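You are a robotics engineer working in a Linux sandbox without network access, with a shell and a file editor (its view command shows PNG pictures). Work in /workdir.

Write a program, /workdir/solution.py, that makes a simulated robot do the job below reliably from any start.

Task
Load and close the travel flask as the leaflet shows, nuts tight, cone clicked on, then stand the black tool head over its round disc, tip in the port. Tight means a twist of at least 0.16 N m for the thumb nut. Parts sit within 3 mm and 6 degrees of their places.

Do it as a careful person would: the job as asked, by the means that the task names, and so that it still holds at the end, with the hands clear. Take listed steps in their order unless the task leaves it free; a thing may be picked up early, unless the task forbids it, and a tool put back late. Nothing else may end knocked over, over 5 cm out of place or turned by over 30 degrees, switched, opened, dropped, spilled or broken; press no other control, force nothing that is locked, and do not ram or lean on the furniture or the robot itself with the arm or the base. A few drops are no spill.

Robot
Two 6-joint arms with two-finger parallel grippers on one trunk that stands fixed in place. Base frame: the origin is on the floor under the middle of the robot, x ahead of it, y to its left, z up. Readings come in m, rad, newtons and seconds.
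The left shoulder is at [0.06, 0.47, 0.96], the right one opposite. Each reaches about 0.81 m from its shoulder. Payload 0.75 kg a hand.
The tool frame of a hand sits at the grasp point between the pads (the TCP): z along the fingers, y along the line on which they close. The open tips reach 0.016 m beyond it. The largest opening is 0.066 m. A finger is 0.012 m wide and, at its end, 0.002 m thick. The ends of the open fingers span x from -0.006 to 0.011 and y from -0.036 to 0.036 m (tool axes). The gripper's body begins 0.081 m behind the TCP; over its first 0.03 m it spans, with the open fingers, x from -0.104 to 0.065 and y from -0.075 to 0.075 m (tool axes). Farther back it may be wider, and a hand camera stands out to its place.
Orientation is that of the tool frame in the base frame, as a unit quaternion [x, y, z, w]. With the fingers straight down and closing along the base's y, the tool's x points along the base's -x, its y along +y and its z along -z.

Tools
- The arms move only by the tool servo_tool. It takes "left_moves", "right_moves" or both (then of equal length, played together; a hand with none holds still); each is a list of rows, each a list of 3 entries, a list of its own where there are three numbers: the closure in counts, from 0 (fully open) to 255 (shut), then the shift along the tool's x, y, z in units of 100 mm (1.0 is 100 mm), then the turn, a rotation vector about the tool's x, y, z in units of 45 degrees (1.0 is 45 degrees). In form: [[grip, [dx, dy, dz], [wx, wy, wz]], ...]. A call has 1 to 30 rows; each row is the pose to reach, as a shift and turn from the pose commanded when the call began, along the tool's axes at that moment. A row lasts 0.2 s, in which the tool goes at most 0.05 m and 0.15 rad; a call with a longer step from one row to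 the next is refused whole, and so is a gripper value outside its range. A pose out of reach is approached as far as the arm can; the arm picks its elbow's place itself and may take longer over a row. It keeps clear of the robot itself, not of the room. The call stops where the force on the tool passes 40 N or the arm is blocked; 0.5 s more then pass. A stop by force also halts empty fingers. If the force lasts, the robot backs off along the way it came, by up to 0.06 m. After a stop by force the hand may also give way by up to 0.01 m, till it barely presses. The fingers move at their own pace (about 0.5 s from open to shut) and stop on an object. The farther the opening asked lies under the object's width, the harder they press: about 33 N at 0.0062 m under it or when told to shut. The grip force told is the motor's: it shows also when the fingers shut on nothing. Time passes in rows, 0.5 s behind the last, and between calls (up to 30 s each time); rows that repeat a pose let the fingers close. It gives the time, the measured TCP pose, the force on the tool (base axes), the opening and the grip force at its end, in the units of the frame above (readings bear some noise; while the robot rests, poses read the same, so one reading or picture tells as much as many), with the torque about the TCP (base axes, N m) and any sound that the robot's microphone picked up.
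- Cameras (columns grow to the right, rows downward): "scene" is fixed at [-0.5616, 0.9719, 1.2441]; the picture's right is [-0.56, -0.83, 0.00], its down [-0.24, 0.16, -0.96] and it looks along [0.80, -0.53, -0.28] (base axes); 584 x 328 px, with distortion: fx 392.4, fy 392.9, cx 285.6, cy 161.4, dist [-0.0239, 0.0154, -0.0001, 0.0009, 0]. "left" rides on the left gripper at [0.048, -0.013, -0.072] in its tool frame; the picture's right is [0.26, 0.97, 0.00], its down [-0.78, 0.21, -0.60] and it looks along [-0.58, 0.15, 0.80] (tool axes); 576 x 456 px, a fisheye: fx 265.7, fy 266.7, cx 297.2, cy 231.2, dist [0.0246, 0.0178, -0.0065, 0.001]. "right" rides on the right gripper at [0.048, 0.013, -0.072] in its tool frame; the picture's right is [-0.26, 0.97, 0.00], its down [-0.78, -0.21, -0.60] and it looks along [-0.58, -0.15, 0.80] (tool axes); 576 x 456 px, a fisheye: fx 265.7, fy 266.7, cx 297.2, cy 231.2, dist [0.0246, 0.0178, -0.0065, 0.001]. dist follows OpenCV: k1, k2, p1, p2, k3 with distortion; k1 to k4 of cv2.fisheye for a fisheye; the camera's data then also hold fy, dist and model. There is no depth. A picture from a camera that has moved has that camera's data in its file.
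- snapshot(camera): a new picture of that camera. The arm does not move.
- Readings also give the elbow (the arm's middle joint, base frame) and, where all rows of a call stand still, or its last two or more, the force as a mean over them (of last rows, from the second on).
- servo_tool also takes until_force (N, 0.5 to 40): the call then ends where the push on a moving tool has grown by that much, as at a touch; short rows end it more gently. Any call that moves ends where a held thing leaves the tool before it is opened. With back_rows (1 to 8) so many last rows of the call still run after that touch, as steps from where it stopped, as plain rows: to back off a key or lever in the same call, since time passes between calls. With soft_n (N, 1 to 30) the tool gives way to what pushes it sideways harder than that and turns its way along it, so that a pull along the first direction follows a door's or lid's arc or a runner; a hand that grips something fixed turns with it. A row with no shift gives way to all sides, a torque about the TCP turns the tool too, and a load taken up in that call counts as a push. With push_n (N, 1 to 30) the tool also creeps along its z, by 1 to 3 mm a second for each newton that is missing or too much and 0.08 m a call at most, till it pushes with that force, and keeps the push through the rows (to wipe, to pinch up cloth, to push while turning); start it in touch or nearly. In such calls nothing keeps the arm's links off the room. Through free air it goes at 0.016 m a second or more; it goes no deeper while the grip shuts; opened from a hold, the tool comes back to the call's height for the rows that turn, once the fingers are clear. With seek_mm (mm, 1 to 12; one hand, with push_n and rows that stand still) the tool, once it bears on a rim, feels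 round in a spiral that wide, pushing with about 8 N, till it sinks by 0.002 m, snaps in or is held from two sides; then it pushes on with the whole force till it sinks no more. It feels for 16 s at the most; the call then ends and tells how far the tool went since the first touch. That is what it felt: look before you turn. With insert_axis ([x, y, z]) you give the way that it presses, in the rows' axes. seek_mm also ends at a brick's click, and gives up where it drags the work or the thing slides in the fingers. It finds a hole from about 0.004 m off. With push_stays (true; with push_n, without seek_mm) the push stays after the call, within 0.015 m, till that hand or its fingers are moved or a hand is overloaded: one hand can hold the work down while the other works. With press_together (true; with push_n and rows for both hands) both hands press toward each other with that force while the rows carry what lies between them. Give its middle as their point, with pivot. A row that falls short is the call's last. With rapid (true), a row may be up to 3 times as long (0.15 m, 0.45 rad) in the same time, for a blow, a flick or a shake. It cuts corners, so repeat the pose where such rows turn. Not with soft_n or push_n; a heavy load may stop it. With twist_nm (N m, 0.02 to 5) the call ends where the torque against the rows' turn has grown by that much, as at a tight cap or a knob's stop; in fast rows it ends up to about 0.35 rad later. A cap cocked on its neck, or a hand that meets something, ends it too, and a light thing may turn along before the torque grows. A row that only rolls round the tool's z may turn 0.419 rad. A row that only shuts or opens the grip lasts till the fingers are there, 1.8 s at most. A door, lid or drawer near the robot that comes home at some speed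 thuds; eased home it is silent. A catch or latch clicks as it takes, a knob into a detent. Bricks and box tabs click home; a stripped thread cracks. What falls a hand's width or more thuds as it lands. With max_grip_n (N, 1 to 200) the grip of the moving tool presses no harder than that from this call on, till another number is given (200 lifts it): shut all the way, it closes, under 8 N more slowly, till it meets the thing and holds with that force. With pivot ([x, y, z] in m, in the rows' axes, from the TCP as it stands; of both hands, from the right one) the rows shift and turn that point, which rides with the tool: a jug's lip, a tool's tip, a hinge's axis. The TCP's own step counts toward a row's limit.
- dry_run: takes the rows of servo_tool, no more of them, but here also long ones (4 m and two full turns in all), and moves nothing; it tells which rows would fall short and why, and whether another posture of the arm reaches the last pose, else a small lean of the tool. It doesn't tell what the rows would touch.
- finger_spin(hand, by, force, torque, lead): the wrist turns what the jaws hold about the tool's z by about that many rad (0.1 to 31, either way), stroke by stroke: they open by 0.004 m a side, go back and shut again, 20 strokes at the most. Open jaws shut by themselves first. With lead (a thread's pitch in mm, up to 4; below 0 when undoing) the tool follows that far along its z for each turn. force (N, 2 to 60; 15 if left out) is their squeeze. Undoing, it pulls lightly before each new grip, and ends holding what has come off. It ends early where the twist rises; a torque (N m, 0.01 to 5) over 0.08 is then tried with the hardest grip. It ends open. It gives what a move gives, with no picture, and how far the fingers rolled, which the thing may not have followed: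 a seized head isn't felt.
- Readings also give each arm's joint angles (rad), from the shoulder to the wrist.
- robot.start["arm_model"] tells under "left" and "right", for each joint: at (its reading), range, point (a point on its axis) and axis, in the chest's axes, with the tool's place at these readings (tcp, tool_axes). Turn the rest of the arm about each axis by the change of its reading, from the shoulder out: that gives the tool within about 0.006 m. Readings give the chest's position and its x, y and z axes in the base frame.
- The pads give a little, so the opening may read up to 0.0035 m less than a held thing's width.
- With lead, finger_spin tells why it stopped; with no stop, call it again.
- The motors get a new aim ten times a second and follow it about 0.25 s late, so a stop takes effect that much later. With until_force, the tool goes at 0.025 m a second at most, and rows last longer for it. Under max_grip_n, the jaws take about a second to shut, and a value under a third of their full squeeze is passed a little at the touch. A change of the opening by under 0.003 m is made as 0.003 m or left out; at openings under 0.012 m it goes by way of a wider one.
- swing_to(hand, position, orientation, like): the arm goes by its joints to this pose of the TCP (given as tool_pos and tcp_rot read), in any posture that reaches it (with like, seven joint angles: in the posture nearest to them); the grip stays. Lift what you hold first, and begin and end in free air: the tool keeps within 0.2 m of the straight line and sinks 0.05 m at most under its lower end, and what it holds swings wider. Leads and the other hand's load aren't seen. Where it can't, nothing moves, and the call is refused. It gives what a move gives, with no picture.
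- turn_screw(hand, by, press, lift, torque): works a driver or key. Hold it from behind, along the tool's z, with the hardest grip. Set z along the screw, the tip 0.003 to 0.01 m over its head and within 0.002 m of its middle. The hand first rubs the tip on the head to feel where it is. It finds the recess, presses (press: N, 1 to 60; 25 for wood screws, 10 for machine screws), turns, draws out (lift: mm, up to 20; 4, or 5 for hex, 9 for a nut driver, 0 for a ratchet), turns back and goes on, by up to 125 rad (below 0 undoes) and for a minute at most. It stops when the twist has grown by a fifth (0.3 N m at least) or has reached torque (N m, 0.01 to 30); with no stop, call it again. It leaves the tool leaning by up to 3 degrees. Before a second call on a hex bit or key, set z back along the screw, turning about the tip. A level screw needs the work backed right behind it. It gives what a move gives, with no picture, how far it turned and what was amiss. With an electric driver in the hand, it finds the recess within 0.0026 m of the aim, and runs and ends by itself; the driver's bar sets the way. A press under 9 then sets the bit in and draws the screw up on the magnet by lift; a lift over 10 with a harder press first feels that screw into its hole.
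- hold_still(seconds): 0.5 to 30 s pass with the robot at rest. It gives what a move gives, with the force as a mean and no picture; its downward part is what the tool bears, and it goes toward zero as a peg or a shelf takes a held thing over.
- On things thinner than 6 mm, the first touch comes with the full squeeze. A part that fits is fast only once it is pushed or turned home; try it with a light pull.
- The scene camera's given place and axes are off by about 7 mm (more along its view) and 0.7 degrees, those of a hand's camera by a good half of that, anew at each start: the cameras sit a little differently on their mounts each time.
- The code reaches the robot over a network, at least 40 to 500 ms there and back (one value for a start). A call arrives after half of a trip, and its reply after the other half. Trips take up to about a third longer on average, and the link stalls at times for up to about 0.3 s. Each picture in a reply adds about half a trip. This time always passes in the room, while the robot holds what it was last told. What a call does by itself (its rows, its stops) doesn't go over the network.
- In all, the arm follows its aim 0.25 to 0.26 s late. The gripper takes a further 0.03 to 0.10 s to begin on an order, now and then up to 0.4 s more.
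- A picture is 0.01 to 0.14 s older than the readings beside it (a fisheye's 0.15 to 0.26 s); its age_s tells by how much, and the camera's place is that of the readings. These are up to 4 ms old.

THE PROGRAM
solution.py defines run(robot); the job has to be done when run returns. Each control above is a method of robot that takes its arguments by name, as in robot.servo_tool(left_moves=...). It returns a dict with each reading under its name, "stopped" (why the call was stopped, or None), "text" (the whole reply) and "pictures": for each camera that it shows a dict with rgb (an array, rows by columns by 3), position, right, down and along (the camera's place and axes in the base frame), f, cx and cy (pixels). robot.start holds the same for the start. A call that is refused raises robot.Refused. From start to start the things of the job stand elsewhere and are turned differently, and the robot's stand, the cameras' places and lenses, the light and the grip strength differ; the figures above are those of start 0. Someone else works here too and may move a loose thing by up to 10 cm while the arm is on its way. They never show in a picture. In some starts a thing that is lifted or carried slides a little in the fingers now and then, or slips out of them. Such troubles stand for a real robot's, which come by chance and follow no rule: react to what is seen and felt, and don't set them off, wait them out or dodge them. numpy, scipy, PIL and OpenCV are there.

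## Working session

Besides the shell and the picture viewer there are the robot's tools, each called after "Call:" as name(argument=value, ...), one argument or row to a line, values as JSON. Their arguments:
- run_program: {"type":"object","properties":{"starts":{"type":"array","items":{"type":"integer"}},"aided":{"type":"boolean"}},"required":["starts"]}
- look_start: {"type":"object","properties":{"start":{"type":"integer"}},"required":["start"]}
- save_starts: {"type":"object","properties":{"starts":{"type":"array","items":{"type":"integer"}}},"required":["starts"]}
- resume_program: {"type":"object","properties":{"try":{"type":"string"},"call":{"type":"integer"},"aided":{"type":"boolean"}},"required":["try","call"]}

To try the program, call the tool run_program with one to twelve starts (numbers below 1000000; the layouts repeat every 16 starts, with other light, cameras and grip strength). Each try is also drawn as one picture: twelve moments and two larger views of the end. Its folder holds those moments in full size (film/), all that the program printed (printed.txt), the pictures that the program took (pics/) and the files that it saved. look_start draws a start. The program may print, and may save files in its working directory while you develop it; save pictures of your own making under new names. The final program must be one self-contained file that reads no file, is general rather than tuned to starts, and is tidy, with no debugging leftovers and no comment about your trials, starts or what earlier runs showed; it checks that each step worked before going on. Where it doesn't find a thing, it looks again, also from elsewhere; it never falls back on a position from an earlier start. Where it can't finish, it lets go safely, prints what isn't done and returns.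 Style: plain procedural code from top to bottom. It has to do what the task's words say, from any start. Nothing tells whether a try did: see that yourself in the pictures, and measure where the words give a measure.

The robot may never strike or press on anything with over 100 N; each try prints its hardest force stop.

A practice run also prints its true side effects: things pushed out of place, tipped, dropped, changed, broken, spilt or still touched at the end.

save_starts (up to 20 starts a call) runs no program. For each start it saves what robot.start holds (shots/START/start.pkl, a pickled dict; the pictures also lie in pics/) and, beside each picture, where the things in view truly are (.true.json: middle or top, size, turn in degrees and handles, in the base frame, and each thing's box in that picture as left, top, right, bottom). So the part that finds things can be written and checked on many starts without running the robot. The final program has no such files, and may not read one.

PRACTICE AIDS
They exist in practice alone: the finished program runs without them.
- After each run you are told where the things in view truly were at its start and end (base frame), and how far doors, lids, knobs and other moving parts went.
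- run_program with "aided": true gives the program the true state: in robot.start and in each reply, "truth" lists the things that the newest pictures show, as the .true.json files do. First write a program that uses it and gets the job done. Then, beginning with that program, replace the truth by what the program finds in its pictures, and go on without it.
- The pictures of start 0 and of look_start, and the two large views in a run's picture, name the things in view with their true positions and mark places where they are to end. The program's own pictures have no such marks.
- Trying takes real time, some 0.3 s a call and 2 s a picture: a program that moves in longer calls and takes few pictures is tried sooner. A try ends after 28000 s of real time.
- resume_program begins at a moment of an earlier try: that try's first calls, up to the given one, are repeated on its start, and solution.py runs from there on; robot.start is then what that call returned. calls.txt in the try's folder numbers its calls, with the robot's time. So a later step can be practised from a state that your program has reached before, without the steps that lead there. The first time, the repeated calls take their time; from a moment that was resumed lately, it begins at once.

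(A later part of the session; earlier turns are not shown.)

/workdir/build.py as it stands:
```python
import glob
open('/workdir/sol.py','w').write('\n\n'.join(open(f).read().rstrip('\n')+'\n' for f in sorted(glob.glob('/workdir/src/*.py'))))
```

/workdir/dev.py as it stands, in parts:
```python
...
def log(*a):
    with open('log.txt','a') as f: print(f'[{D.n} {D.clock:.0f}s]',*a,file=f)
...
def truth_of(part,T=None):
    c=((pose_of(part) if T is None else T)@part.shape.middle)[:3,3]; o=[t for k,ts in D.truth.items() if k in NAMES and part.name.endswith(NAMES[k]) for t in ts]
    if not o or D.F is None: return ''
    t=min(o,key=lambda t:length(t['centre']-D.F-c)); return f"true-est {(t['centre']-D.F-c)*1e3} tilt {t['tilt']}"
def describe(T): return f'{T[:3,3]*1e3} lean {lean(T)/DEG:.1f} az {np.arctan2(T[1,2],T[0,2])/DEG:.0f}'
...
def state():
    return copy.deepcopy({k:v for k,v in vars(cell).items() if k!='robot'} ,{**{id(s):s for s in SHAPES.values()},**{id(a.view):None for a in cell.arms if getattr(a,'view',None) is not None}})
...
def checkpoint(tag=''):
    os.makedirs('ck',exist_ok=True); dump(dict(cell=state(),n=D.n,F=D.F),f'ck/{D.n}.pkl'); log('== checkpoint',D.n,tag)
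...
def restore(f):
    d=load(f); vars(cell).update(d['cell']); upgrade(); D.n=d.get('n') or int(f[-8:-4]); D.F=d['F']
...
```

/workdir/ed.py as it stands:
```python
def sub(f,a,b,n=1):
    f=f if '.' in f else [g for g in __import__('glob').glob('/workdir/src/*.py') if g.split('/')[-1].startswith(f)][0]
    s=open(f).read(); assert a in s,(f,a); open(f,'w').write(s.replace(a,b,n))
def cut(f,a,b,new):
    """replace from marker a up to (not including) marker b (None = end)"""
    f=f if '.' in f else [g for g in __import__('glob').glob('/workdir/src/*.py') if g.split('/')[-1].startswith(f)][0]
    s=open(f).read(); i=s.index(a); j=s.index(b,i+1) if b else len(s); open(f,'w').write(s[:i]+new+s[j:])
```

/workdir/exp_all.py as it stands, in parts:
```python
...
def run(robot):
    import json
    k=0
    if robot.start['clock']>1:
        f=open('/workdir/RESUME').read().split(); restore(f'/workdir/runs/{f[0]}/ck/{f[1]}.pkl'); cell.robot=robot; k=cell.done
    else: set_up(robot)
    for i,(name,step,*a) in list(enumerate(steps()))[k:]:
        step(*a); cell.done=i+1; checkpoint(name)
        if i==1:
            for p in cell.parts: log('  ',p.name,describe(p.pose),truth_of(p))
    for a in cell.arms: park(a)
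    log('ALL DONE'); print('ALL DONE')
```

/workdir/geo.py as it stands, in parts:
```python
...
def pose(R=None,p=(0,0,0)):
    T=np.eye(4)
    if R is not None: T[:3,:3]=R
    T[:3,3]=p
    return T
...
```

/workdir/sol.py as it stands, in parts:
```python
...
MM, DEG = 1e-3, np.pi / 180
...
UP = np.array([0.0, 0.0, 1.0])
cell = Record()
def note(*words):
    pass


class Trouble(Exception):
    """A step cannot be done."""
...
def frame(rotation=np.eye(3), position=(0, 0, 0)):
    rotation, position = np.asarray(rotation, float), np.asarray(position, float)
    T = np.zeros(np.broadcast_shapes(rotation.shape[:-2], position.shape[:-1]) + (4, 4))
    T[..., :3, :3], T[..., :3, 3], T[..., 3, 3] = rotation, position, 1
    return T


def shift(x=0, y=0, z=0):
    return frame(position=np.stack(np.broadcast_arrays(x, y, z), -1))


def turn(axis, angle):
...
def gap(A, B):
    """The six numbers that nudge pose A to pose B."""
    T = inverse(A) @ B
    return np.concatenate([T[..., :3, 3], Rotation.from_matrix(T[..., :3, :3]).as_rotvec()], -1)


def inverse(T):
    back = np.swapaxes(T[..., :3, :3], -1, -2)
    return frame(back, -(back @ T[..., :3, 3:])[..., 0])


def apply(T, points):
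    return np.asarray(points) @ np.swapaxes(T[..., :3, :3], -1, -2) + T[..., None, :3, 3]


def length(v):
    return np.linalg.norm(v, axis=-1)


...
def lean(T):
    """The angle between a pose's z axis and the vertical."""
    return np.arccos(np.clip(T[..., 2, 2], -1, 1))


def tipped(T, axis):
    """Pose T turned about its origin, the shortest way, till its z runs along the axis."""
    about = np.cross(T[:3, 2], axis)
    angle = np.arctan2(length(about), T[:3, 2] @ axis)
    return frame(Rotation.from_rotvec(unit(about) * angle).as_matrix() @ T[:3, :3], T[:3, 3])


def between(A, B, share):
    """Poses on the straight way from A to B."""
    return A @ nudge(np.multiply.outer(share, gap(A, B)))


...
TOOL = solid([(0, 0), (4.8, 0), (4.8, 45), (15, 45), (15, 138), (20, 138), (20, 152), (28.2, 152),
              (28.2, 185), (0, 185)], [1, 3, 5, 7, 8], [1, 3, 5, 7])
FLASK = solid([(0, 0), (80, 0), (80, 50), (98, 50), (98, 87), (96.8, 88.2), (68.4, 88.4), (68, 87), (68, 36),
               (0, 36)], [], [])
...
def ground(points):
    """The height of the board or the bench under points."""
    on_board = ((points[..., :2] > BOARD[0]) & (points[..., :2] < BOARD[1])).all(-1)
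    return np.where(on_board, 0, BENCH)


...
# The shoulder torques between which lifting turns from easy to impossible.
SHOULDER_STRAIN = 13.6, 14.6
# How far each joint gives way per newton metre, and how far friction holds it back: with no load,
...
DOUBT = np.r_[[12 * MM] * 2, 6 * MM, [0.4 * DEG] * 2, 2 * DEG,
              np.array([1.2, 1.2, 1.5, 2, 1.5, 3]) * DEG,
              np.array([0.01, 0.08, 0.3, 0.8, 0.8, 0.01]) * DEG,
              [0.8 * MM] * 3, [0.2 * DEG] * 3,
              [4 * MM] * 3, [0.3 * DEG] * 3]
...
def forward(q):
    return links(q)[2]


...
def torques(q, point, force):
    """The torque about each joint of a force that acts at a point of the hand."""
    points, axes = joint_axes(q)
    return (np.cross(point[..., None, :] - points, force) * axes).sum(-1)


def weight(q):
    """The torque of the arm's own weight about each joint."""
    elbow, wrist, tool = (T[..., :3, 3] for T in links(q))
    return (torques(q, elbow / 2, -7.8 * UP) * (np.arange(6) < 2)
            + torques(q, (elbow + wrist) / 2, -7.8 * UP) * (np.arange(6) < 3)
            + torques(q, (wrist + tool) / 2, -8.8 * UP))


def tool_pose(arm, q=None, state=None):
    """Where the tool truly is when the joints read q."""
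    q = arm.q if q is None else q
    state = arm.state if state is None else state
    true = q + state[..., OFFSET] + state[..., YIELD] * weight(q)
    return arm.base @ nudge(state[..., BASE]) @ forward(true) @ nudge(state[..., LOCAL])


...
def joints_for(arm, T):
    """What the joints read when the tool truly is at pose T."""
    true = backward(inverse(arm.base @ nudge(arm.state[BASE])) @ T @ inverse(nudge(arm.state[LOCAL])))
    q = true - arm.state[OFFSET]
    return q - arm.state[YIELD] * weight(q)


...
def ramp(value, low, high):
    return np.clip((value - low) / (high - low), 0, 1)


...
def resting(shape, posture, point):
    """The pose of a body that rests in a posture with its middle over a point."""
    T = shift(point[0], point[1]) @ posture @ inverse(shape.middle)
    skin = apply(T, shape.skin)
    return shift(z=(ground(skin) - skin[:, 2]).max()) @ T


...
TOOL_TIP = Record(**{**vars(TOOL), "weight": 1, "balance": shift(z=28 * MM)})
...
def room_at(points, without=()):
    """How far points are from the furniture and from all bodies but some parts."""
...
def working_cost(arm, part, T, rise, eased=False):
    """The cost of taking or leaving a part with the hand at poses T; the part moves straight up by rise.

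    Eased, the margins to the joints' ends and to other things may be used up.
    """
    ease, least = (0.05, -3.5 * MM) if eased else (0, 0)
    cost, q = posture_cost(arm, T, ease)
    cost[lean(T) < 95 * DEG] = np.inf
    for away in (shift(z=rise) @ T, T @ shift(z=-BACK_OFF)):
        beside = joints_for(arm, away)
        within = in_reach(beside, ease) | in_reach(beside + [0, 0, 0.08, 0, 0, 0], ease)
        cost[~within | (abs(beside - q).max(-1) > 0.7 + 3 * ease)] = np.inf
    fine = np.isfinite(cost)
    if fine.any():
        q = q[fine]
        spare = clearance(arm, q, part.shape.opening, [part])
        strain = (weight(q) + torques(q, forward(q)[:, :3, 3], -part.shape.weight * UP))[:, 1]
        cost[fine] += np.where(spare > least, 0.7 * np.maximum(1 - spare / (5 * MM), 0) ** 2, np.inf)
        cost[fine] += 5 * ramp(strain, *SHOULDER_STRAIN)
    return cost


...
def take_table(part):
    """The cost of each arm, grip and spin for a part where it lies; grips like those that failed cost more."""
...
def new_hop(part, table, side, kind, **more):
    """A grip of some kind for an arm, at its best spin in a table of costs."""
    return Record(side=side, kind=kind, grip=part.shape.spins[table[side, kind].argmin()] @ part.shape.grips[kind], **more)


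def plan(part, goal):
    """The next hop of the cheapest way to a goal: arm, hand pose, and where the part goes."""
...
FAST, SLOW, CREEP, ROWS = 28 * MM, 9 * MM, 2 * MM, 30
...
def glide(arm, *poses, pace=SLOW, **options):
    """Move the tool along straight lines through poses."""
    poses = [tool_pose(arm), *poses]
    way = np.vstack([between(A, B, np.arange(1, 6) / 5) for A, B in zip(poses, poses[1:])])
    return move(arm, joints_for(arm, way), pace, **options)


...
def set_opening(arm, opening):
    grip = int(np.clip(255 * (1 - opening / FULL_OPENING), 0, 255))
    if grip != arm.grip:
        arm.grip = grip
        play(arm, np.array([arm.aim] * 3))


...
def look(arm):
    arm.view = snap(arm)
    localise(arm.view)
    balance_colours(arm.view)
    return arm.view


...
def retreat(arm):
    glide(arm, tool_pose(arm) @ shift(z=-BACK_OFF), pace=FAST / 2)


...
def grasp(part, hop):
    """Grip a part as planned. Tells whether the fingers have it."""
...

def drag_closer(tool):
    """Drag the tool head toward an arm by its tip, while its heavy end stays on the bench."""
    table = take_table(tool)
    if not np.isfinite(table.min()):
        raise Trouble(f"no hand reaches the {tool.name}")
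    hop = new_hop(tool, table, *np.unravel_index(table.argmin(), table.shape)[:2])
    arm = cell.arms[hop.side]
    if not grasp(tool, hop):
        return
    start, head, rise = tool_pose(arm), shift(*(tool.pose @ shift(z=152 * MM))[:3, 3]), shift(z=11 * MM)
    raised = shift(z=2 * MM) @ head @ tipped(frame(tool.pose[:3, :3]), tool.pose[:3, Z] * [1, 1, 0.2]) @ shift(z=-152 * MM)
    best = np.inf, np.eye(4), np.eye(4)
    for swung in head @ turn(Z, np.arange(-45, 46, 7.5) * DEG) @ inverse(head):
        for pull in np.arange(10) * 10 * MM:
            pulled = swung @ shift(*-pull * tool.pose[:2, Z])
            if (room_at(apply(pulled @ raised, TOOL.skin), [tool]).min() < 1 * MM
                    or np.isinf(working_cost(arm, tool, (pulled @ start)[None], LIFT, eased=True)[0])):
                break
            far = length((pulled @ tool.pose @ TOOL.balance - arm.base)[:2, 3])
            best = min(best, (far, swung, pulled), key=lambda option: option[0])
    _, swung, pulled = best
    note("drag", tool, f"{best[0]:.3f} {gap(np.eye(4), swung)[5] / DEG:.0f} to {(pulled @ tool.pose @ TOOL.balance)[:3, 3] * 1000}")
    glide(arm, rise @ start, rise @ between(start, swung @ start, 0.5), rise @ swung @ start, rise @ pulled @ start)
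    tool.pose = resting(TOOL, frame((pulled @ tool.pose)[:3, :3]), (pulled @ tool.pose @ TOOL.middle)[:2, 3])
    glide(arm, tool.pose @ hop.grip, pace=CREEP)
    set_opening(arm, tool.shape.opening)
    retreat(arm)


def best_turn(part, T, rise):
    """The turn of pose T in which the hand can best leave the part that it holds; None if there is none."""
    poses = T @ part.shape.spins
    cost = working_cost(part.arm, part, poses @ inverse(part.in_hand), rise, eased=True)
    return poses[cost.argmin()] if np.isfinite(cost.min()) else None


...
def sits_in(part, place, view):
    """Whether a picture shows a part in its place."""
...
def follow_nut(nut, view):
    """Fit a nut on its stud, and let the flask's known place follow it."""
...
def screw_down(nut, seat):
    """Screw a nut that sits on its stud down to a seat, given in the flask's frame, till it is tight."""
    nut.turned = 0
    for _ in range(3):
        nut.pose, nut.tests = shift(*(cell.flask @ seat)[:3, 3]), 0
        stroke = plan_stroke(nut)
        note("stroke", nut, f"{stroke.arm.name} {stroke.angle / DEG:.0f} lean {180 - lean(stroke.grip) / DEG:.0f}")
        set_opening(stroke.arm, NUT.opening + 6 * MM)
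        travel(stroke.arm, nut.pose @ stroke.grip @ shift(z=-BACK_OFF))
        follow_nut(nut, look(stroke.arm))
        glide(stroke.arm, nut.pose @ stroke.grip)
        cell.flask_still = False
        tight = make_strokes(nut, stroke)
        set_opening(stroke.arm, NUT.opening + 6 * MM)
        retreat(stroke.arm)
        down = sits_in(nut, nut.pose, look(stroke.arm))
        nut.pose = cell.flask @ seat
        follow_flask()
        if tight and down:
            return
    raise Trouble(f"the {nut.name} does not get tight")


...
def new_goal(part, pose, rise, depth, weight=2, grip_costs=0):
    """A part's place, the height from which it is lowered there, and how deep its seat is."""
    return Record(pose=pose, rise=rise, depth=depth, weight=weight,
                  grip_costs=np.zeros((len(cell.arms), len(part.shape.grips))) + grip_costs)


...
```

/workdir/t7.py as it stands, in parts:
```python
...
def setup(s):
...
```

```bash
cd /workdir && export OMP_NUM_THREADS=1 && cat > p3.py <<'E'
from ed import *
sub('./S',"stroke|LOST","stroke|LOST|route|arrived|drag|FLASK")
sub('j','''        retreat(stroke.arm)
        down = sits_in(nut, nut.pose, look(stroke.arm))
''','''        follow_nut(nut, look(stroke.arm))
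        down = sits_in(nut, nut.pose, stroke.arm.view)
        retreat(stroke.arm)
''')
cut('i','def drag_closer','def best_turn','''def drag_closer(tool):
    """Drag the tool head toward an arm by its tip, while its heavy end stays on the bench."""
    table = take_table(tool)
    if not np.isfinite(table.min()):
        raise Trouble(f"no hand reaches the {tool.name}")
    hop = new_hop(tool, table, *np.unravel_index(table.argmin(), table.shape)[:2])
    arm = cell.arms[hop.side]
    if not grasp(tool, hop):
        return
    start = shift(z=11 * MM) @ tool_pose(arm)
    swung, pulled = plan_drag(tool, arm, start)
    glide(arm, start, between(start, swung @ start, 0.5), swung @ start, pulled @ start)
    tool.pose = resting(TOOL, frame((pulled @ tool.pose)[:3, :3]), (pulled @ tool.pose @ TOOL.middle)[:2, 3])
    glide(arm, tool.pose @ hop.grip, pace=CREEP)
    set_opening(arm, tool.shape.opening)
    retreat(arm)


''')
s=open('src/f_plan.py').read()
open('src/f_plan.py','w').write(s+'''

def plan_drag(tool, arm, hand):
    """How to bring the tool head nearest to an arm that holds up its tip: a swing about its head, and then a pull."""
    head = shift(*apply(tool.pose, [[0, 0, 152 * MM]])[0])
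    level = tipped(frame(tool.pose[:3, :3]), tool.pose[:3, Z] * [1, 1, 0.2])
    skin = apply(shift(z=2 * MM) @ head @ level @ shift(z=-152 * MM), TOOL.skin)
    best = np.inf, np.eye(4), np.eye(4)
    for swung in head @ turn(Z, np.arange(-45, 46, 7.5) * DEG) @ inverse(head):
        for pull in np.arange(10) * 10 * MM:
            pulled = swung @ shift(*-pull * tool.pose[:2, Z])
            if (room_at(apply(pulled, skin), [tool]).min() < -7 * MM or (apply(pulled, skin)[:, Z] < ground(
                    apply(pulled, skin) - [6 * MM, 0, 0])).any()
                    or np.isinf(working_cost(arm, tool, (pulled @ hand)[None], 0, eased=True)[0])):
                break
            far = length((pulled @ tool.pose @ TOOL.balance - arm.base)[:2, 3])
            best = min(best, (far, swung, pulled), key=lambda option: option[0])
    note("drag", tool, f"{best[0]:.3f} {gap(np.eye(4), best[1])[5] / DEG:.0f} to {(best[2] @ tool.pose @ TOOL.balance)[:3, 3] * 1000}")
    return best[1:]
''')
sub('f','''            if (room_at(apply(pulled, skin), [tool]).min() < -7 * MM or (apply(pulled, skin)[:, Z] < ground(
                    apply(pulled, skin) - [6 * MM, 0, 0])).any()
                    or np.isinf''','''            ahead = apply(swung @ shift(*-(pull + 8 * MM) * tool.pose[:2, Z]), skin)
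            if (room_at(ahead, [tool]).min() < 1 * MM
                    or np.isinf''')
E
python3 p3.py && python3 build.py && cat > t16.py <<'E'
from t7 import *
import sol
sol.note=lambda *a: print('   ',a[0],a[2])
cell.flask_still=True
rng=np.random.default_rng(1)
for s in (0,1,7,4,8,2):
  for rep in range(3):
    F=setup(s); tool=cell.parts[5]; tool.pose=shift(.188,-.276,.002)@turn(Z,89*DEG)@turn(Y,83*DEG)
    for p in cell.parts:
        p.failed_grips=[]; p.seated=False
        if p is not tool: p.pose=None
    if rep:
        for a in cell.arms: a.state[:12]=rng.normal(0,DOUBT[:12])*np.r_[.5,.5,.3,.5,.5,.4,[.7]*6]
    g=new_goal(tool,shift(z=.085),.07,.045,1,2*TOOL.grip_costs); print('layout',s,F[:2],rep); t=time.time()
    for k in range(4):
        h=plan(tool,g)
        if h is None:
            tool.shape=TOOL_TIP; table=take_table(tool)
            if np.isinf(table.min()): print('   NO TIP GRIP'); tool.shape=TOOL; break
            hop=new_hop(tool,table,*np.unravel_index(table.argmin(),table.shape)[:2]); arm=cell.arms[hop.side]; T=tool.pose@hop.grip
            print('    tip',arm.name,hop.kind,round(table.min(),1),np.round(joints_for(arm,T),2).tolist(),'lean',round(180-lean(T)/DEG))
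            sw,pu=plan_drag(tool,arm,shift(z=.011)@T); tool.pose=resting(TOOL, frame((pu @ tool.pose)[:3, :3]), (pu @ tool.pose @ TOOL.middle)[:2, 3]); tool.shape=TOOL; continue
        arm=cell.arms[h.side]; T=tool.pose@h.grip; q=joints_for(arm,T)
        print('   ',arm.name,h.kind,h.last,round(h.cost,1),np.round(q,2).tolist(),'lean',round(180-lean(T)/DEG),'tq %.2f'%(weight(q)+torques(q,forward(q)[:3,3],-5.5*UP))[1],(h.place@TOOL.balance)[:2,3]*1e3); tool.pose=h.place
        if h.last: break
E
python3 t16.py
```

```text
Traceback (most recent call last):
  File "/workdir/t16.py", line 14, in <module>
    g=new_goal(tool,shift(z=.085),.07,.045,1,2*TOOL.grip_costs); print('layout',s,F[:2],rep); t=time.time()
  File "/workdir/sol.py", line 1836, in new_goal
    grip_costs=np.zeros((len(cell.arms), len(part.shape.grips))) + grip_costs)
               ~~~~~~~~~~~~~~~~~~~~~~~~~~~~~~~~~~~~~~~~~~~~~~~~~~^~~~~~~~~~~~
ValueError: operands could not be broadcast together with shapes (2,23) (12,) 
```

```bash
cd /workdir && export OMP_NUM_THREADS=1 && sed -i "s/tool=cell.parts\[5\]/tool=[p for p in cell.parts if p.shape is TOOL][0]/" t16.py && python3 t16.py
```

```text
layout 0 [0.41 0.18] 0
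    left 7 True 5.5 [-0.78, 1.03, 0.86, 0.57, 0.59, 0.61] lean 45 tq 13.93 [0. 0.]
layout 0 [0.41 0.18] 1
    left 7 True 5.9 [-0.79, 1.03, 0.83, 0.57, 0.61, 0.59] lean 45 tq 13.99 [0. 0.]
layout 0 [0.41 0.18] 2
    left 7 True 6.0 [-0.78, 1.06, 0.83, 0.48, 0.58, 0.66] lean 45 tq 14.02 [0. 0.]
layout 1 [0.41 0.08] 0
    right 8 True 3.3 [0.78, 1.05, 0.76, -0.65, 0.96, 2.75] lean 40 tq 13.63 [0. 0.]
layout 1 [0.41 0.08] 1
    right 8 True 3.0 [0.78, 1.03, 0.81, -0.66, 0.93, 2.76] lean 40 tq 13.55 [0. 0.]
layout 1 [0.41 0.08] 2
    right 8 True 3.0 [0.76, 1.01, 0.84, -0.66, 0.91, 2.86] lean 40 tq 13.50 [0. 0.]
layout 7 [0.47 0.08] 0
    right 11 False 6.7 [0.55, 1.01, 0.91, 0.33, 0.45, 1.8] lean 46 tq 13.96 [  -5.  -285.2]
    right 8 True 2.2 [0.6, 0.57, 1.49, 0.01, 1.04, -0.98] lean 3 tq 10.45 [0. 0.]
layout 7 [0.47 0.08] 1
    right 11 False 5.4 [0.54, 0.97, 1.0, 0.32, 0.43, 1.77] lean 46 tq 13.70 [  -5.  -285.2]
    right 8 True 2.2 [0.6, 0.55, 1.54, 0.0, 1.04, -0.99] lean 3 tq 10.15 [0. 0.]
layout 7 [0.47 0.08] 2
    right 11 False 6.4 [0.55, 1.03, 0.92, 0.3, 0.46, 1.8] lean 46 tq 13.91 [  -5.  -285.2]
    right 8 True 2.2 [0.61, 0.59, 1.5, -0.02, 1.04, -0.98] lean 3 tq 10.39 [0. 0.]
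layout 4 [0.47 0.13] 0
    right 11 False 10.1 [0.63, 1.12, 0.71, 0.08, 0.44, 2.05] lean 50 tq 14.48 [  23.42 -228.42]
    right 8 True 2.4 [0.72, 0.87, 0.93, 0.04, 1.3, -1.65] lean 3 tq 12.33 [0. 0.]
layout 4 [0.47 0.13] 1
    right 11 False 11.1 [0.64, 1.15, 0.63, 0.07, 0.44, 2.03] lean 50 tq 14.67 [ -33.42 -171.58]
    right 7 True 2.6 [0.9, 0.83, 0.98, -0.23, 1.2, 1.75] lean 12 tq 12.37 [0. 0.]
layout 4 [0.47 0.13] 2
    right 11 False 9.1 [0.66, 1.1, 0.78, 0.06, 0.43, 2.01] lean 50 tq 14.32 [  -5.  -285.2]
    right 8 True 2.3 [0.72, 0.66, 1.36, -0.01, 1.12, -0.93] lean 3 tq 10.94 [0. 0.]
layout 8 [0.47 0.18] 0
    tip right 1 1.9 [0.57, 1.08, 0.72, 0.15, 0.66, -1.12] lean 39
    drag 0.688 -38 to [ 123.28 -209.82   18.21]
    right 11 False 4.2 [0.68, 0.96, 0.87, 0.05, 0.77, 2.88] lean 31 tq 13.57 [ -33.42 -171.58]
    left 7 True 2.3 [-0.88, 0.93, 0.83, -0.03, 1.19, -0.1] lean 11 tq 12.92 [0. 0.]
layout 8 [0.47 0.18] 1
    tip right 1 2.0 [0.57, 1.12, 0.68, 0.15, 0.69, -1.08] lean 39
    drag 0.688 -38 to [ 123.28 -209.82   18.21]
    right 11 False 4.3 [0.67, 0.99, 0.84, 0.06, 0.79, 2.92] lean 31 tq 13.62 [ -33.42 -171.58]
    left 7 True 2.2 [-0.88, 0.87, 0.95, -0.07, 1.13, -0.1] lean 11 tq 12.62 [0. 0.]
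layout 8 [0.47 0.18] 2
    tip right 1 2.1 [0.59, 1.14, 0.63, 0.12, 0.73, -1.07] lean 39
    drag 0.688 -38 to [ 123.28 -209.82   18.21]
    right 11 False 4.6 [0.7, 1.0, 0.81, 0.03, 0.82, 2.93] lean 31 tq 13.66 [ -33.42 -171.58]
    left 7 True 2.3 [-0.88, 0.94, 0.84, -0.02, 1.21, -0.11] lean 11 tq 12.86 [0. 0.]
layout 2 [0.52 0.08] 0
    tip right 0 1.7 [0.46, 1.07, 0.74, -0.11, 0.68, -1.03] lean 38
    drag 0.671 -38 to [ 123.28 -209.82   18.21]
    right 10 False 4.1 [0.6, 0.98, 0.8, -0.28, 0.95, 2.94] lean 28 tq 13.47 [  -5.  -285.2]
    right 8 True 2.2 [0.54, 0.75, 1.17, 0.05, 1.23, -1.05] lean 3 tq 11.57 [0. 0.]
layout 2 [0.52 0.08] 1
    tip right 0 1.6 [0.46, 1.08, 0.75, -0.13, 0.72, -0.98] lean 38
    drag 0.671 -38 to [ 123.28 -209.82   18.21]
    right 10 False 4.1 [0.57, 1.01, 0.75, -0.18, 1.04, 2.9] lean 24 tq 13.46 [  -5.  -285.2]
    right 8 True 2.2 [0.54, 0.76, 1.18, 0.03, 1.27, -1.0] lean 3 tq 11.47 [0. 0.]
layout 2 [0.52 0.08] 2
    tip right 0 1.6 [0.48, 1.03, 0.81, -0.13, 0.66, -1.0] lean 38
    drag 0.671 -38 to [ 123.28 -209.82   18.21]
    right 10 False 4.0 [0.58, 0.96, 0.81, -0.18, 0.98, 2.89] lean 24 tq 13.39 [  -5.  -285.2]
    right 8 True 2.2 [0.55, 0.72, 1.21, 0.03, 1.22, -1.01] lean 3 tq 11.39 [0. 0.]
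```

```bash
cd /workdir && export OMP_NUM_THREADS=1 && python3 - <<'E'
from ed import *
sub('c','SHOULDER_STRAIN = 13.6, 14.6','SHOULDER_STRAIN = 13.4, 14.25')
sub('f','''        cost[fine] += 5 * ramp(strain, *SHOULDER_STRAIN)
''','''        cost[fine] += np.where(strain < SHOULDER_STRAIN[1] + 4 * ease, 3 * ramp(strain, *SHOULDER_STRAIN), np.inf)
''')
E
cat > lint.py <<'E'
import ast,builtins,symtable,sys,re
f=sys.argv[1] if len(sys.argv)>1 else 'sol.py'; src=open(f).read(); top=symtable.symtable(src,f,'exec')
defined={s.get_name() for s in top.get_symbols() if s.is_assigned() or s.is_imported() or s.is_namespace()}|set(dir(builtins))
def walk(t):
    for s in t.get_symbols():
        if s.is_global() and s.is_referenced() and s.get_name() not in defined: print('undefined',s.get_name(),'in',t.get_name())
        if t.get_type()=='function' and s.is_local() and not s.is_referenced() and not s.is_free() and s.get_name()[0] not in '_.' and len(re.findall(r'\b'+s.get_name()+r'\b',seg.get(t.get_name(),'')))==1: print('unused local',s.get_name(),'in',t.get_name())
    for c in t.get_children(): walk(c)
seg={n.name:ast.get_source_segment(src,n) for n in ast.walk(ast.parse(src)) if isinstance(n,ast.FunctionDef)}
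walk(top)
for n in defined-set(dir(builtins)):
    if len(re.findall(r'\b'+n+r'\b',src))<2 and n!='run': print('unused',n)
for i,l in enumerate(src.split('\n')):
    if len(l)>120 and 'note(' not in l: print('long',i+1,len(l))
E
python3 build.py; python3 lint.py; python3 t16.py | grep -A4 "layout 4"; cat solution.py; ls RESUME
```

```text
unused local words in note
unused local attempt in hover
long 205 124
long 529 122
long 955 123
layout 4 [0.47 0.13] 0
    tip right 0 1.2 [0.56, 1.02, 0.81, -0.12, 0.75, -0.92] lean 33
    drag 0.657 -38 to [ 123.28 -209.82   18.21]
    right 10 False 4.4 [0.66, 0.95, 0.83, -0.11, 1.0, 2.94] lean 21 tq 13.29 [  -5.  -285.2]
    right 7 True 2.7 [0.61, 0.7, 1.28, 0.24, 1.16, -1.04] lean 13 tq 11.26 [0. 0.]
layout 4 [0.47 0.13] 1
    tip right 0 1.4 [0.57, 1.04, 0.73, -0.13, 0.75, -0.95] lean 33
    drag 0.657 -38 to [ 123.28 -209.82   18.21]
    right 11 False 5.1 [0.58, 0.85, 1.03, 0.23, 0.7, 2.66] lean 31 tq 13.14 [  23.42 -273.42]
    right 7 True 3.1 [0.62, 0.88, 0.9, 0.16, 1.42, -1.77] lean 12 tq 12.23 [0. 0.]
layout 4 [0.47 0.13] 2
    tip right 0 1.1 [0.59, 1.0, 0.87, -0.14, 0.75, -0.96] lean 33
    drag 0.657 -38 to [ 123.28 -209.82   18.21]
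    right 10 False 4.1 [0.66, 0.95, 0.84, -0.01, 1.04, 2.83] lean 20 tq 13.18 [  -5.  -285.2]
    right 8 True 2.4 [0.7, 0.69, 1.3, 0.03, 1.19, -0.95] lean 3 tq 11.07 [0. 0.]
import sys; sys.path.insert(0,'/workdir')
from dev import runls: cannot access 'RESUME': No such file or directory
```

```bash
cd /workdir && cat > exp.py <<'E'
from dev import *
import sol
ORIG=getattr(sol,'_orig',None) or (sol.steps,sol.set_up); sol._orig=ORIG
def run(robot):
    steps0,set_up0=ORIG
    def set_up(robot):
        if robot.start['clock']>1:
            f=open('/workdir/RESUME').read().split(); restore(f'/workdir/runs/{f[0]}/ck/{f[1]}.pkl'); cell.robot=robot
        else: set_up0(robot); cell.done=0
    def wrap(i,name,step):
        def f(*a):
            try: step(*a)
            except Exception as e: log('FAILED',name,repr(e),[x.name for x in traceback.extract_tb(e.__traceback__)][1:]); raise
            cell.done=i+1; checkpoint(name)
            if i==1:
                for p in cell.parts: log('  ',p.name,describe(p.pose),truth_of(p))
            if i==10: log('ALL DONE'); print('ALL DONE')
        return f
    sol.set_up=set_up
    sol.steps=lambda:[(name,wrap(i,name,step),*a) for i,(name,step,*a) in enumerate(steps0())][cell.done:]
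    sol.run(robot)
E
sed -i 's/stroke|LOST/stroke|FAILED|LOST/' S
```

```text
(no output)
```

Call:
run_program(
  starts=[50,52,56,58,62,60],
  aided=true,
)

```text
start 50: the program ran to its end; ended at 81 s after 44 calls; force stops 0; side effects: none; picture: runs/027_start50/film.png
truly, at the start (base frame, m): orange mini puck middle [0.515, -0.26, 0.83], turned -90.0 degrees; purple mini puck middle [0.582, -0.218, 0.83], turned 81.0 degrees; teal mini puck middle [0.406, -0.282, 0.83], turned 167.0 degrees; small ring lid middle [0.515, 0.305, 0.814], turned -90.0 degrees; small round disc middle [0.56, -0.105, 0.818], turned -90.0 degrees; tool head middle [0.705, -0.104, 0.825], turned 147.0 degrees; thumb nut middle [0.413, -0.157, 0.815], turned -52.0 degrees; thumb nut middle [0.467, -0.197, 0.815], turned -90.0 degrees; port cone middle [0.447, -0.075, 0.821], turned -90.0 degrees; flask leaflet middle [0.532, 0.642, 0.933], turned -94.0 degrees; table top drawer middle [0.536, 0.575, 0.646], slid to 0.0 (shut 0.0, open 0.34); hex key middle [0.7, 0.805, 0.802], turned -10.0 degrees; travel flask middle [0.515, 0.08, 0.864], turned -90.0 degrees
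truly, at the end (base frame, m): orange mini puck middle [0.515, -0.26, 0.83], turned -90.0 degrees; purple mini puck middle [0.582, -0.218, 0.83], turned 81.0 degrees; teal mini puck middle [0.406, -0.282, 0.83], turned 167.0 degrees; small ring lid middle [0.515, 0.305, 0.814], turned -90.0 degrees; small round disc middle [0.56, -0.105, 0.818], turned -90.0 degrees; tool head middle [0.705, -0.104, 0.825], turned 147.0 degrees; thumb nut middle [0.413, -0.157, 0.815], turned -52.0 degrees; thumb nut middle [0.467, -0.197, 0.815], turned -90.0 degrees; port cone middle [0.447, -0.075, 0.821], turned -90.0 degrees; flask leaflet middle [0.532, 0.642, 0.933], turned -94.0 degrees; cream cable tag middle [0.468, -0.654, 0.834], turned to -0.0 degrees (shut -70.0, open 70.0); right shutter lamp middle [0.649, -0.476, 0.885], turned -90.0 degrees; yellow cable tag middle [0.481, -0.648, 0.825], turned to 0.0 degrees (shut -70.0, open 70.0); x-ray lamp middle [0.663, -0.4, 0.885], turned -90.0 degrees; small spot lamp middle [0.698, -0.616, 0.943], turned -90.0 degrees
truly, parts that move: table top drawer slides from 0 (shut) to 340 (open) mm: 0 at the start, 0 to 0 on the way, 0 at the end; cream cable tag turns from -70 (shut) to 70 (open) degrees: -0 at the start, -0 to -0 on the way, -0 at the end; yellow cable tag turns from -70 (shut) to 70 (open) degrees: 0 at the start, 0 to 0 on the way, 0 at the end
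Stopped: the left hand's camera does not find the board. Not done: find the parts, load the teal puck, load the purple puck, load the orange puck, lay the lid on, tighten the first nut, tighten the second nut, lay the disc in, click the cone on, stand the tool head in the port.

start 52: the program ran to its end; ended at 2154 s after 855 calls; force stops 0; side effects: none; picture: runs/027_start52/film.png
truly, at the start (base frame, m): orange mini puck middle [0.465, -0.21, 0.83], turned -90.0 degrees; purple mini puck middle [0.536, -0.221, 0.83], turned -77.0 degrees; teal mini puck middle [0.377, -0.265, 0.827], turned 93.0 degrees; small ring lid middle [0.465, 0.355, 0.814], turned -90.0 degrees; small round disc middle [0.51, -0.055, 0.818], turned -90.0 degrees; tool head middle [0.655, -0.054, 0.825], turned 147.0 degrees; thumb nut middle [0.357, -0.201, 0.815], turned 156.0 degrees; thumb nut middle [0.538, -0.147, 0.815], turned -142.0 degrees; port cone middle [0.377, -0.016, 0.821], turned 17.0 degrees; travel flask middle [0.465, 0.13, 0.864], turned -90.0 degrees; x-ray lamp middle [0.614, -0.35, 0.885], turned -90.0 degrees; flask board middle [0.465, 0.105, 0.808], turned -90.0 degrees; right shutter lamp middle [0.599, -0.426, 0.885], turned -90.0 degrees; left shutter lamp middle [0.652, -0.273, 0.885], turned -90.0 degrees; left mirror knob middle [0.74, -0.287, 1.039], turned to 0.0 degrees (shut -150.0, open 150.0); cream cable tag middle [0.418, -0.604, 0.834], turned to -0.0 degrees (shut -70.0, open 70.0)
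truly, at the end (base frame, m): small ring lid middle [0.463, 0.132, 0.902], turned -90.0 degrees; small round disc middle [0.462, 0.132, 0.912], turned -60.0 degrees; tool head middle [0.465, 0.128, 0.985], turned 127.0 degrees; thumb nut middle [0.463, 0.049, 0.915], turned -157.0 degrees; thumb nut middle [0.462, 0.215, 0.915], turned 41.0 degrees; port cone middle [0.462, 0.132, 0.924], turned 48.0 degrees; cream cable tag middle [0.418, -0.604, 0.834], turned to -0.0 degrees (shut -70.0, open 70.0); right shutter lamp middle [0.599, -0.426, 0.885], turned -90.0 degrees; yellow cable tag middle [0.431, -0.598, 0.825], turned to 0.0 degrees (shut -70.0, open 70.0); flask leaflet middle [0.489, 0.694, 0.933], turned -90.0 degrees; x-ray lamp middle [0.614, -0.35, 0.885], turned -90.0 degrees; small spot lamp middle [0.648, -0.565, 0.943], turned -90.0 degrees; right mirror knob middle [0.745, -0.503, 1.033], turned to 40.0 degrees (shut -150.0, open 150.0); left shutter lamp middle [0.652, -0.273, 0.885], turned -90.0 degrees
truly, parts that move: left mirror knob turns from -150 (shut) to 150 (open) degrees: 0 at the start, 0 to 0 on the way, 0 at the end; cream cable tag turns from -70 (shut) to 70 (open) degrees: -0 at the start, -0 to -0 on the way, -0 at the end; yellow cable tag turns from -70 (shut) to 70 (open) degrees: 0 at the start, 0 to 0 on the way, 0 at the end; spray bottle trigger turns from 0 (shut) to 20 (open) degrees: -0 at the start, -0 to -0 on the way, -0 at the end; x-ray off button slides from 0 (shut) to 3 (open) mm: -0 at the start, -0 to -0 on the way, -0 at the end; x-ray start button slides from 0 (shut) to 3 (open) mm: -0 at the start, -0 to -0 on the way, -0 at the end; right mirror knob turns from -150 (shut) to 150 (open) degrees: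 40 at the start, 40 to 40 on the way, 40 at the end; scan button slides from 0 (shut) to 3 (open) mm: -0 at the start, -0 to -0 on the way, -0 at the end
ALL DONE

start 56: the program ran to its end; ended at 1413 s after 645 calls; force stops 0; side effects: none; picture: runs/027_start56/film.png
truly, at the start (base frame, m): orange mini puck middle [0.472, -0.211, 0.828], turned -9.0 degrees; purple mini puck middle [0.569, -0.115, 0.83], turned 79.0 degrees; teal mini puck middle [0.382, -0.197, 0.83], turned 149.0 degrees; small ring lid middle [0.465, 0.405, 0.814], turned -90.0 degrees; small round disc middle [0.51, -0.005, 0.818], turned -90.0 degrees; tool head middle [0.655, -0.004, 0.825], turned 147.0 degrees; thumb nut middle [0.347, -0.058, 0.81], turned 134.0 degrees; thumb nut middle [0.502, -0.086, 0.815], turned 180.0 degrees; port cone middle [0.397, 0.025, 0.821], turned -90.0 degrees; travel flask middle [0.465, 0.18, 0.864], turned -90.0 degrees; flask board middle [0.465, 0.155, 0.808], turned -90.0 degrees; x-ray lamp middle [0.614, -0.3, 0.885], turned -90.0 degrees; left shutter lamp middle [0.652, -0.223, 0.885], turned -90.0 degrees; right shutter lamp middle [0.599, -0.376, 0.885], turned -90.0 degrees; left mirror knob middle [0.74, -0.238, 1.039], turned to 0.0 degrees (shut -150.0, open 150.0)
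truly, at the end (base frame, m): small ring lid middle [0.459, 0.182, 0.902], turned 89.0 degrees; small round disc middle [0.46, 0.182, 0.912], turned 120.0 degrees; tool head middle [0.461, 0.186, 0.985], turned -98.0 degrees; thumb nut middle [0.459, 0.099, 0.915], turned 21.0 degrees; thumb nut middle [0.46, 0.265, 0.915], turned 88.0 degrees; port cone middle [0.46, 0.182, 0.924], turned -59.0 degrees; cream cable tag middle [0.418, -0.554, 0.834], turned to -0.0 degrees (shut -70.0, open 70.0); yellow cable tag middle [0.431, -0.548, 0.825], turned to 0.0 degrees (shut -70.0, open 70.0); right shutter lamp middle [0.599, -0.376, 0.885], turned -90.0 degrees; small spot lamp middle [0.648, -0.516, 0.943], turned -90.0 degrees; x-ray lamp middle [0.614, -0.3, 0.885], turned -90.0 degrees; right mirror knob middle [0.745, -0.454, 1.033], turned to 40.0 degrees (shut -150.0, open 150.0); flask leaflet middle [0.473, 0.767, 0.933], turned -86.0 degrees; travel flask middle [0.46, 0.182, 0.864], turned -91.0 degrees
truly, parts that move: left mirror knob turns from -150 (shut) to 150 (open) degrees: 0 at the start, 0 to 0 on the way, 0 at the end; cream cable tag turns from -70 (shut) to 70 (open) degrees: -0 at the start, -0 to -0 on the way, -0 at the end; yellow cable tag turns from -70 (shut) to 70 (open) degrees: 0 at the start, 0 to 0 on the way, 0 at the end; right mirror knob turns from -150 (shut) to 150 (open) degrees: 40 at the start, 40 to 40 on the way, 40 at the end; x-ray off button slides from 0 (shut) to 3 (open) mm: -0 at the start, -0 to -0 on the way, -0 at the end; x-ray start button slides from 0 (shut) to 3 (open) mm: -0 at the start, -0 to -0 on the way, -0 at the end; left shutter button slides from 0 (shut) to 3 (open) mm: -0 at the start, -0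 to -0 on the way, -0 at the end; scan button slides from 0 (shut) to 3 (open) mm: -0 at the start, -0 to -0 on the way, -0 at the end
ALL DONE

start 58: the program ran to its end; ended at 2093 s after 921 calls; force stops 0; side effects: none; picture: runs/027_start58/film.png
truly, at the start (base frame, m): orange mini puck middle [0.515, -0.26, 0.83], turned -90.0 degrees; purple mini puck middle [0.634, -0.291, 0.828], turned 77.0 degrees; teal mini puck middle [0.412, -0.279, 0.83], turned -28.0 degrees; small ring lid middle [0.515, 0.305, 0.814], turned -90.0 degrees; small round disc middle [0.564, -0.141, 0.818], turned -2.0 degrees; tool head middle [0.705, -0.104, 0.825], turned 147.0 degrees; thumb nut middle [0.472, -0.18, 0.815], turned 29.0 degrees; thumb nut middle [0.395, -0.206, 0.809], turned -24.0 degrees; port cone middle [0.447, -0.075, 0.821], turned -90.0 degrees; x-ray lamp middle [0.664, -0.4, 0.885], turned -90.0 degrees; travel flask middle [0.515, 0.08, 0.864], turned -90.0 degrees; left shutter lamp middle [0.702, -0.323, 0.885], turned -90.0 degrees; right shutter lamp middle [0.649, -0.476, 0.885], turned -90.0 degrees; flask board middle [0.515, 0.055, 0.808], turned -90.0 degrees; left mirror knob middle [0.79, -0.337, 1.039], turned to 0.0 degrees (shut -150.0, open 150.0); cream cable tag middle [0.468, -0.654, 0.834], turned to -0.0 degrees (shut -70.0, open 70.0)
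truly, at the end (base frame, m): small ring lid middle [0.513, 0.079, 0.902], turned 89.0 degrees; small round disc middle [0.513, 0.078, 0.912], turned 71.0 degrees; tool head middle [0.509, 0.077, 0.985], turned 11.0 degrees; thumb nut middle [0.511, -0.004, 0.915], turned 103.0 degrees; thumb nut middle [0.516, 0.162, 0.915], turned -6.0 degrees; port cone middle [0.513, 0.078, 0.924], turned -63.0 degrees; flask leaflet middle [0.539, 0.646, 0.933], turned -90.0 degrees; right shutter lamp middle [0.649, -0.476, 0.885], turned -90.0 degrees; cream cable tag middle [0.468, -0.654, 0.834], turned to -0.0 degrees (shut -70.0, open 70.0); yellow cable tag middle [0.481, -0.648, 0.825], turned to 0.0 degrees (shut -70.0, open 70.0); x-ray lamp middle [0.664, -0.4, 0.885], turned -90.0 degrees; small spot lamp middle [0.698, -0.615, 0.943], turned -90.0 degrees
truly, parts that move: left mirror knob turns from -150 (shut) to 150 (open) degrees: 0 at the start, 0 to 0 on the way, 0 at the end; cream cable tag turns from -70 (shut) to 70 (open) degrees: -0 at the start, -0 to -0 on the way, -0 at the end; yellow cable tag turns from -70 (shut) to 70 (open) degrees: 0 at the start, 0 to 0 on the way, 0 at the end; x-ray off button slides from 0 (shut) to 3 (open) mm: -0 at the start, -0 to -0 on the way, -0 at the end; left shutter button slides from 0 (shut) to 3 (open) mm: -0 at the start, -0 to -0 on the way, -0 at the end; scan button slides from 0 (shut) to 3 (open) mm: -0 at the start, -0 to -0 on the way, -0 at the end; right shutter button slides from 0 (shut) to 3 (open) mm: -0 at the start, -0 to -0 on the way, -0 at the end; voltage dial turns from 0 (shut) to 270 (open) degrees: 270 at the start, 270 to 270 on the way, 270 at the end
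ALL DONE

start 62: the program ran to its end; ended at 1769 s after 819 calls; force stops 0; side effects: none; picture: runs/027_start62/film.png
truly, at the start (base frame, m): orange mini puck middle [0.465, -0.16, 0.83], turned -90.0 degrees; purple mini puck middle [0.55, -0.196, 0.83], turned -4.0 degrees; teal mini puck middle [0.376, -0.209, 0.828], turned 26.0 degrees; small ring lid middle [0.465, 0.405, 0.814], turned -90.0 degrees; small round disc middle [0.513, -0.048, 0.818], turned 7.0 degrees; tool head middle [0.655, -0.004, 0.825], turned 147.0 degrees; thumb nut middle [0.346, -0.034, 0.811], turned 60.0 degrees; thumb nut middle [0.417, -0.067, 0.815], turned 22.0 degrees; port cone middle [0.397, 0.025, 0.821], turned -90.0 degrees; travel flask middle [0.465, 0.18, 0.864], turned -90.0 degrees; flask board middle [0.465, 0.155, 0.808], turned -90.0 degrees; x-ray lamp middle [0.614, -0.3, 0.885], turned -90.0 degrees; left shutter lamp middle [0.652, -0.223, 0.885], turned -90.0 degrees; right shutter lamp middle [0.599, -0.376, 0.885], turned -90.0 degrees
truly, at the end (base frame, m): small ring lid middle [0.463, 0.18, 0.902], turned -92.0 degrees; small round disc middle [0.462, 0.179, 0.912], turned 124.0 degrees; tool head middle [0.458, 0.177, 0.985], turned 24.0 degrees; thumb nut middle [0.46, 0.096, 0.915], turned 143.0 degrees; thumb nut middle [0.466, 0.262, 0.915], turned 39.0 degrees; port cone middle [0.462, 0.179, 0.924], turned -5.0 degrees; yellow cable tag middle [0.431, -0.548, 0.825], turned to 0.0 degrees (shut -70.0, open 70.0); right shutter lamp middle [0.599, -0.376, 0.885], turned -90.0 degrees; small spot lamp middle [0.648, -0.515, 0.943], turned -90.0 degrees; x-ray lamp middle [0.614, -0.3, 0.885], turned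 -90.0 degrees; flask leaflet middle [0.464, 0.758, 0.933], turned -85.0 degrees; right mirror knob middle [0.745, -0.453, 1.033], turned to 40.0 degrees (shut -150.0, open 150.0); travel flask middle [0.463, 0.179, 0.864], turned -92.0 degrees
truly, parts that move: yellow cable tag turns from -70 (shut) to 70 (open) degrees: 0 at the start, 0 to 0 on the way, 0 at the end; right mirror knob turns from -150 (shut) to 150 (open) degrees: 40 at the start, 40 to 40 on the way, 40 at the end; x-ray off button slides from 0 (shut) to 3 (open) mm: -0 at the start, -0 to -0 on the way, -0 at the end; left mirror knob turns from -150 (shut) to 150 (open) degrees: 0 at the start, 0 to 0 on the way, 0 at the end; scan button slides from 0 (shut) to 3 (open) mm: -0 at the start, -0 to -0 on the way, -0 at the end; cream cable tag turns from -70 (shut) to 70 (open) degrees: -0 at the start, -0 to -0 on the way, -0 at the end; right shutter button slides from 0 (shut) to 3 (open) mm: -0 at the start, -0 to -0 on the way, -0 at the end; voltage dial turns from 0 (shut) to 270 (open) degrees: 270 at the start, 270 to 270 on the way, 270 at the end
ALL DONE

start 60: the program ran to its end; ended at 1607 s after 636 calls; force stops 0; side effects: none; picture: runs/027_start60/film.png
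truly, at the start (base frame, m): orange mini puck middle [0.415, -0.26, 0.83], turned -90.0 degrees; purple mini puck middle [0.493, -0.26, 0.83], turned -90.0 degrees; teal mini puck middle [0.337, -0.26, 0.83], turned -90.0 degrees; small ring lid middle [0.415, 0.305, 0.814], turned -90.0 degrees; small round disc middle [0.46, -0.105, 0.818], turned -90.0 degrees; tool head middle [0.605, -0.104, 0.825], turned 147.0 degrees; thumb nut middle [0.313, -0.137, 0.815], turned -38.0 degrees; thumb nut middle [0.488, -0.209, 0.815], turned 83.0 degrees; port cone middle [0.306, -0.067, 0.821], turned -154.0 degrees; travel flask middle [0.415, 0.08, 0.864], turned -90.0 degrees; flask board middle [0.415, 0.055, 0.808], turned -90.0 degrees; x-ray lamp middle [0.563, -0.4, 0.885], turned -90.0 degrees; left shutter lamp middle [0.602, -0.323, 0.885], turned -90.0 degrees; right shutter lamp middle [0.549, -0.476, 0.885], turned -90.0 degrees; left mirror knob middle [0.69, -0.338, 1.039], turned to 0.0 degrees (shut -150.0, open 150.0)
truly, at the end (base frame, m): small ring lid middle [0.411, 0.073, 0.902], turned -95.0 degrees; small round disc middle [0.411, 0.073, 0.912], turned 161.0 degrees; tool head middle [0.415, 0.071, 0.985], turned 157.0 degrees; thumb nut middle [0.404, -0.009, 0.915], turned 124.0 degrees; thumb nut middle [0.418, 0.156, 0.915], turned 113.0 degrees; port cone middle [0.411, 0.073, 0.924], turned -99.0 degrees; right shutter lamp middle [0.549, -0.476, 0.885], turned -90.0 degrees; x-ray lamp middle [0.563, -0.4, 0.885], turned -90.0 degrees; flask leaflet middle [0.399, 0.665, 0.933], turned -86.0 degrees; small spot lamp middle [0.598, -0.616, 0.943], turned -90.0 degrees; cream cable tag middle [0.368, -0.654, 0.834], turned to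 -0.0 degrees (shut -70.0, open 70.0); yellow cable tag middle [0.381, -0.648, 0.825], turned to 0.0 degrees (shut -70.0, open 70.0); right mirror knob middle [0.695, -0.554, 1.033], turned to 40.0 degrees (shut -150.0, open 150.0); left shutter lamp middle [0.602, -0.323, 0.885], turned -90.0 degrees; left mirror knob middle [0.69, -0.338, 1.039], turned to 0.0 degrees (shut -150.0, open 150.0); yellow sample pin middle [0.598, 0.357, 0.831], turned -90.0 degrees
truly, parts that move: left mirror knob turns from -150 (shut) to 150 (open) degrees: 0 at the start, 0 to 0 on the way, 0 at the end; cream cable tag turns from -70 (shut) to 70 (open) degrees: -0 at the start, -0 to -0 on the way, -0 at the end; yellow cable tag turns from -70 (shut) to 70 (open) degrees: 0 at the start, 0 to 0 on the way, 0 at the end; x-ray off button slides from 0 (shut) to 3 (open) mm: -0 at the start, -0 to -0 on the way, -0 at the end; x-ray start button slides from 0 (shut) to 3 (open) mm: -0 at the start, -0 to -0 on the way, -0 at the end; left shutter button slides from 0 (shut) to 3 (open) mm: -0 at the start, -0 to -0 on the way, -0 at the end; right mirror knob turns from -150 (shut) to 150 (open) degrees: 40 at the start, 40 to 40 on the way, 40 at the end; scan button slides from 0 (shut) to 3 (open) mm: -0 at the start, -0 to -0 on the way, -0 at the end
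ALL DONE
```

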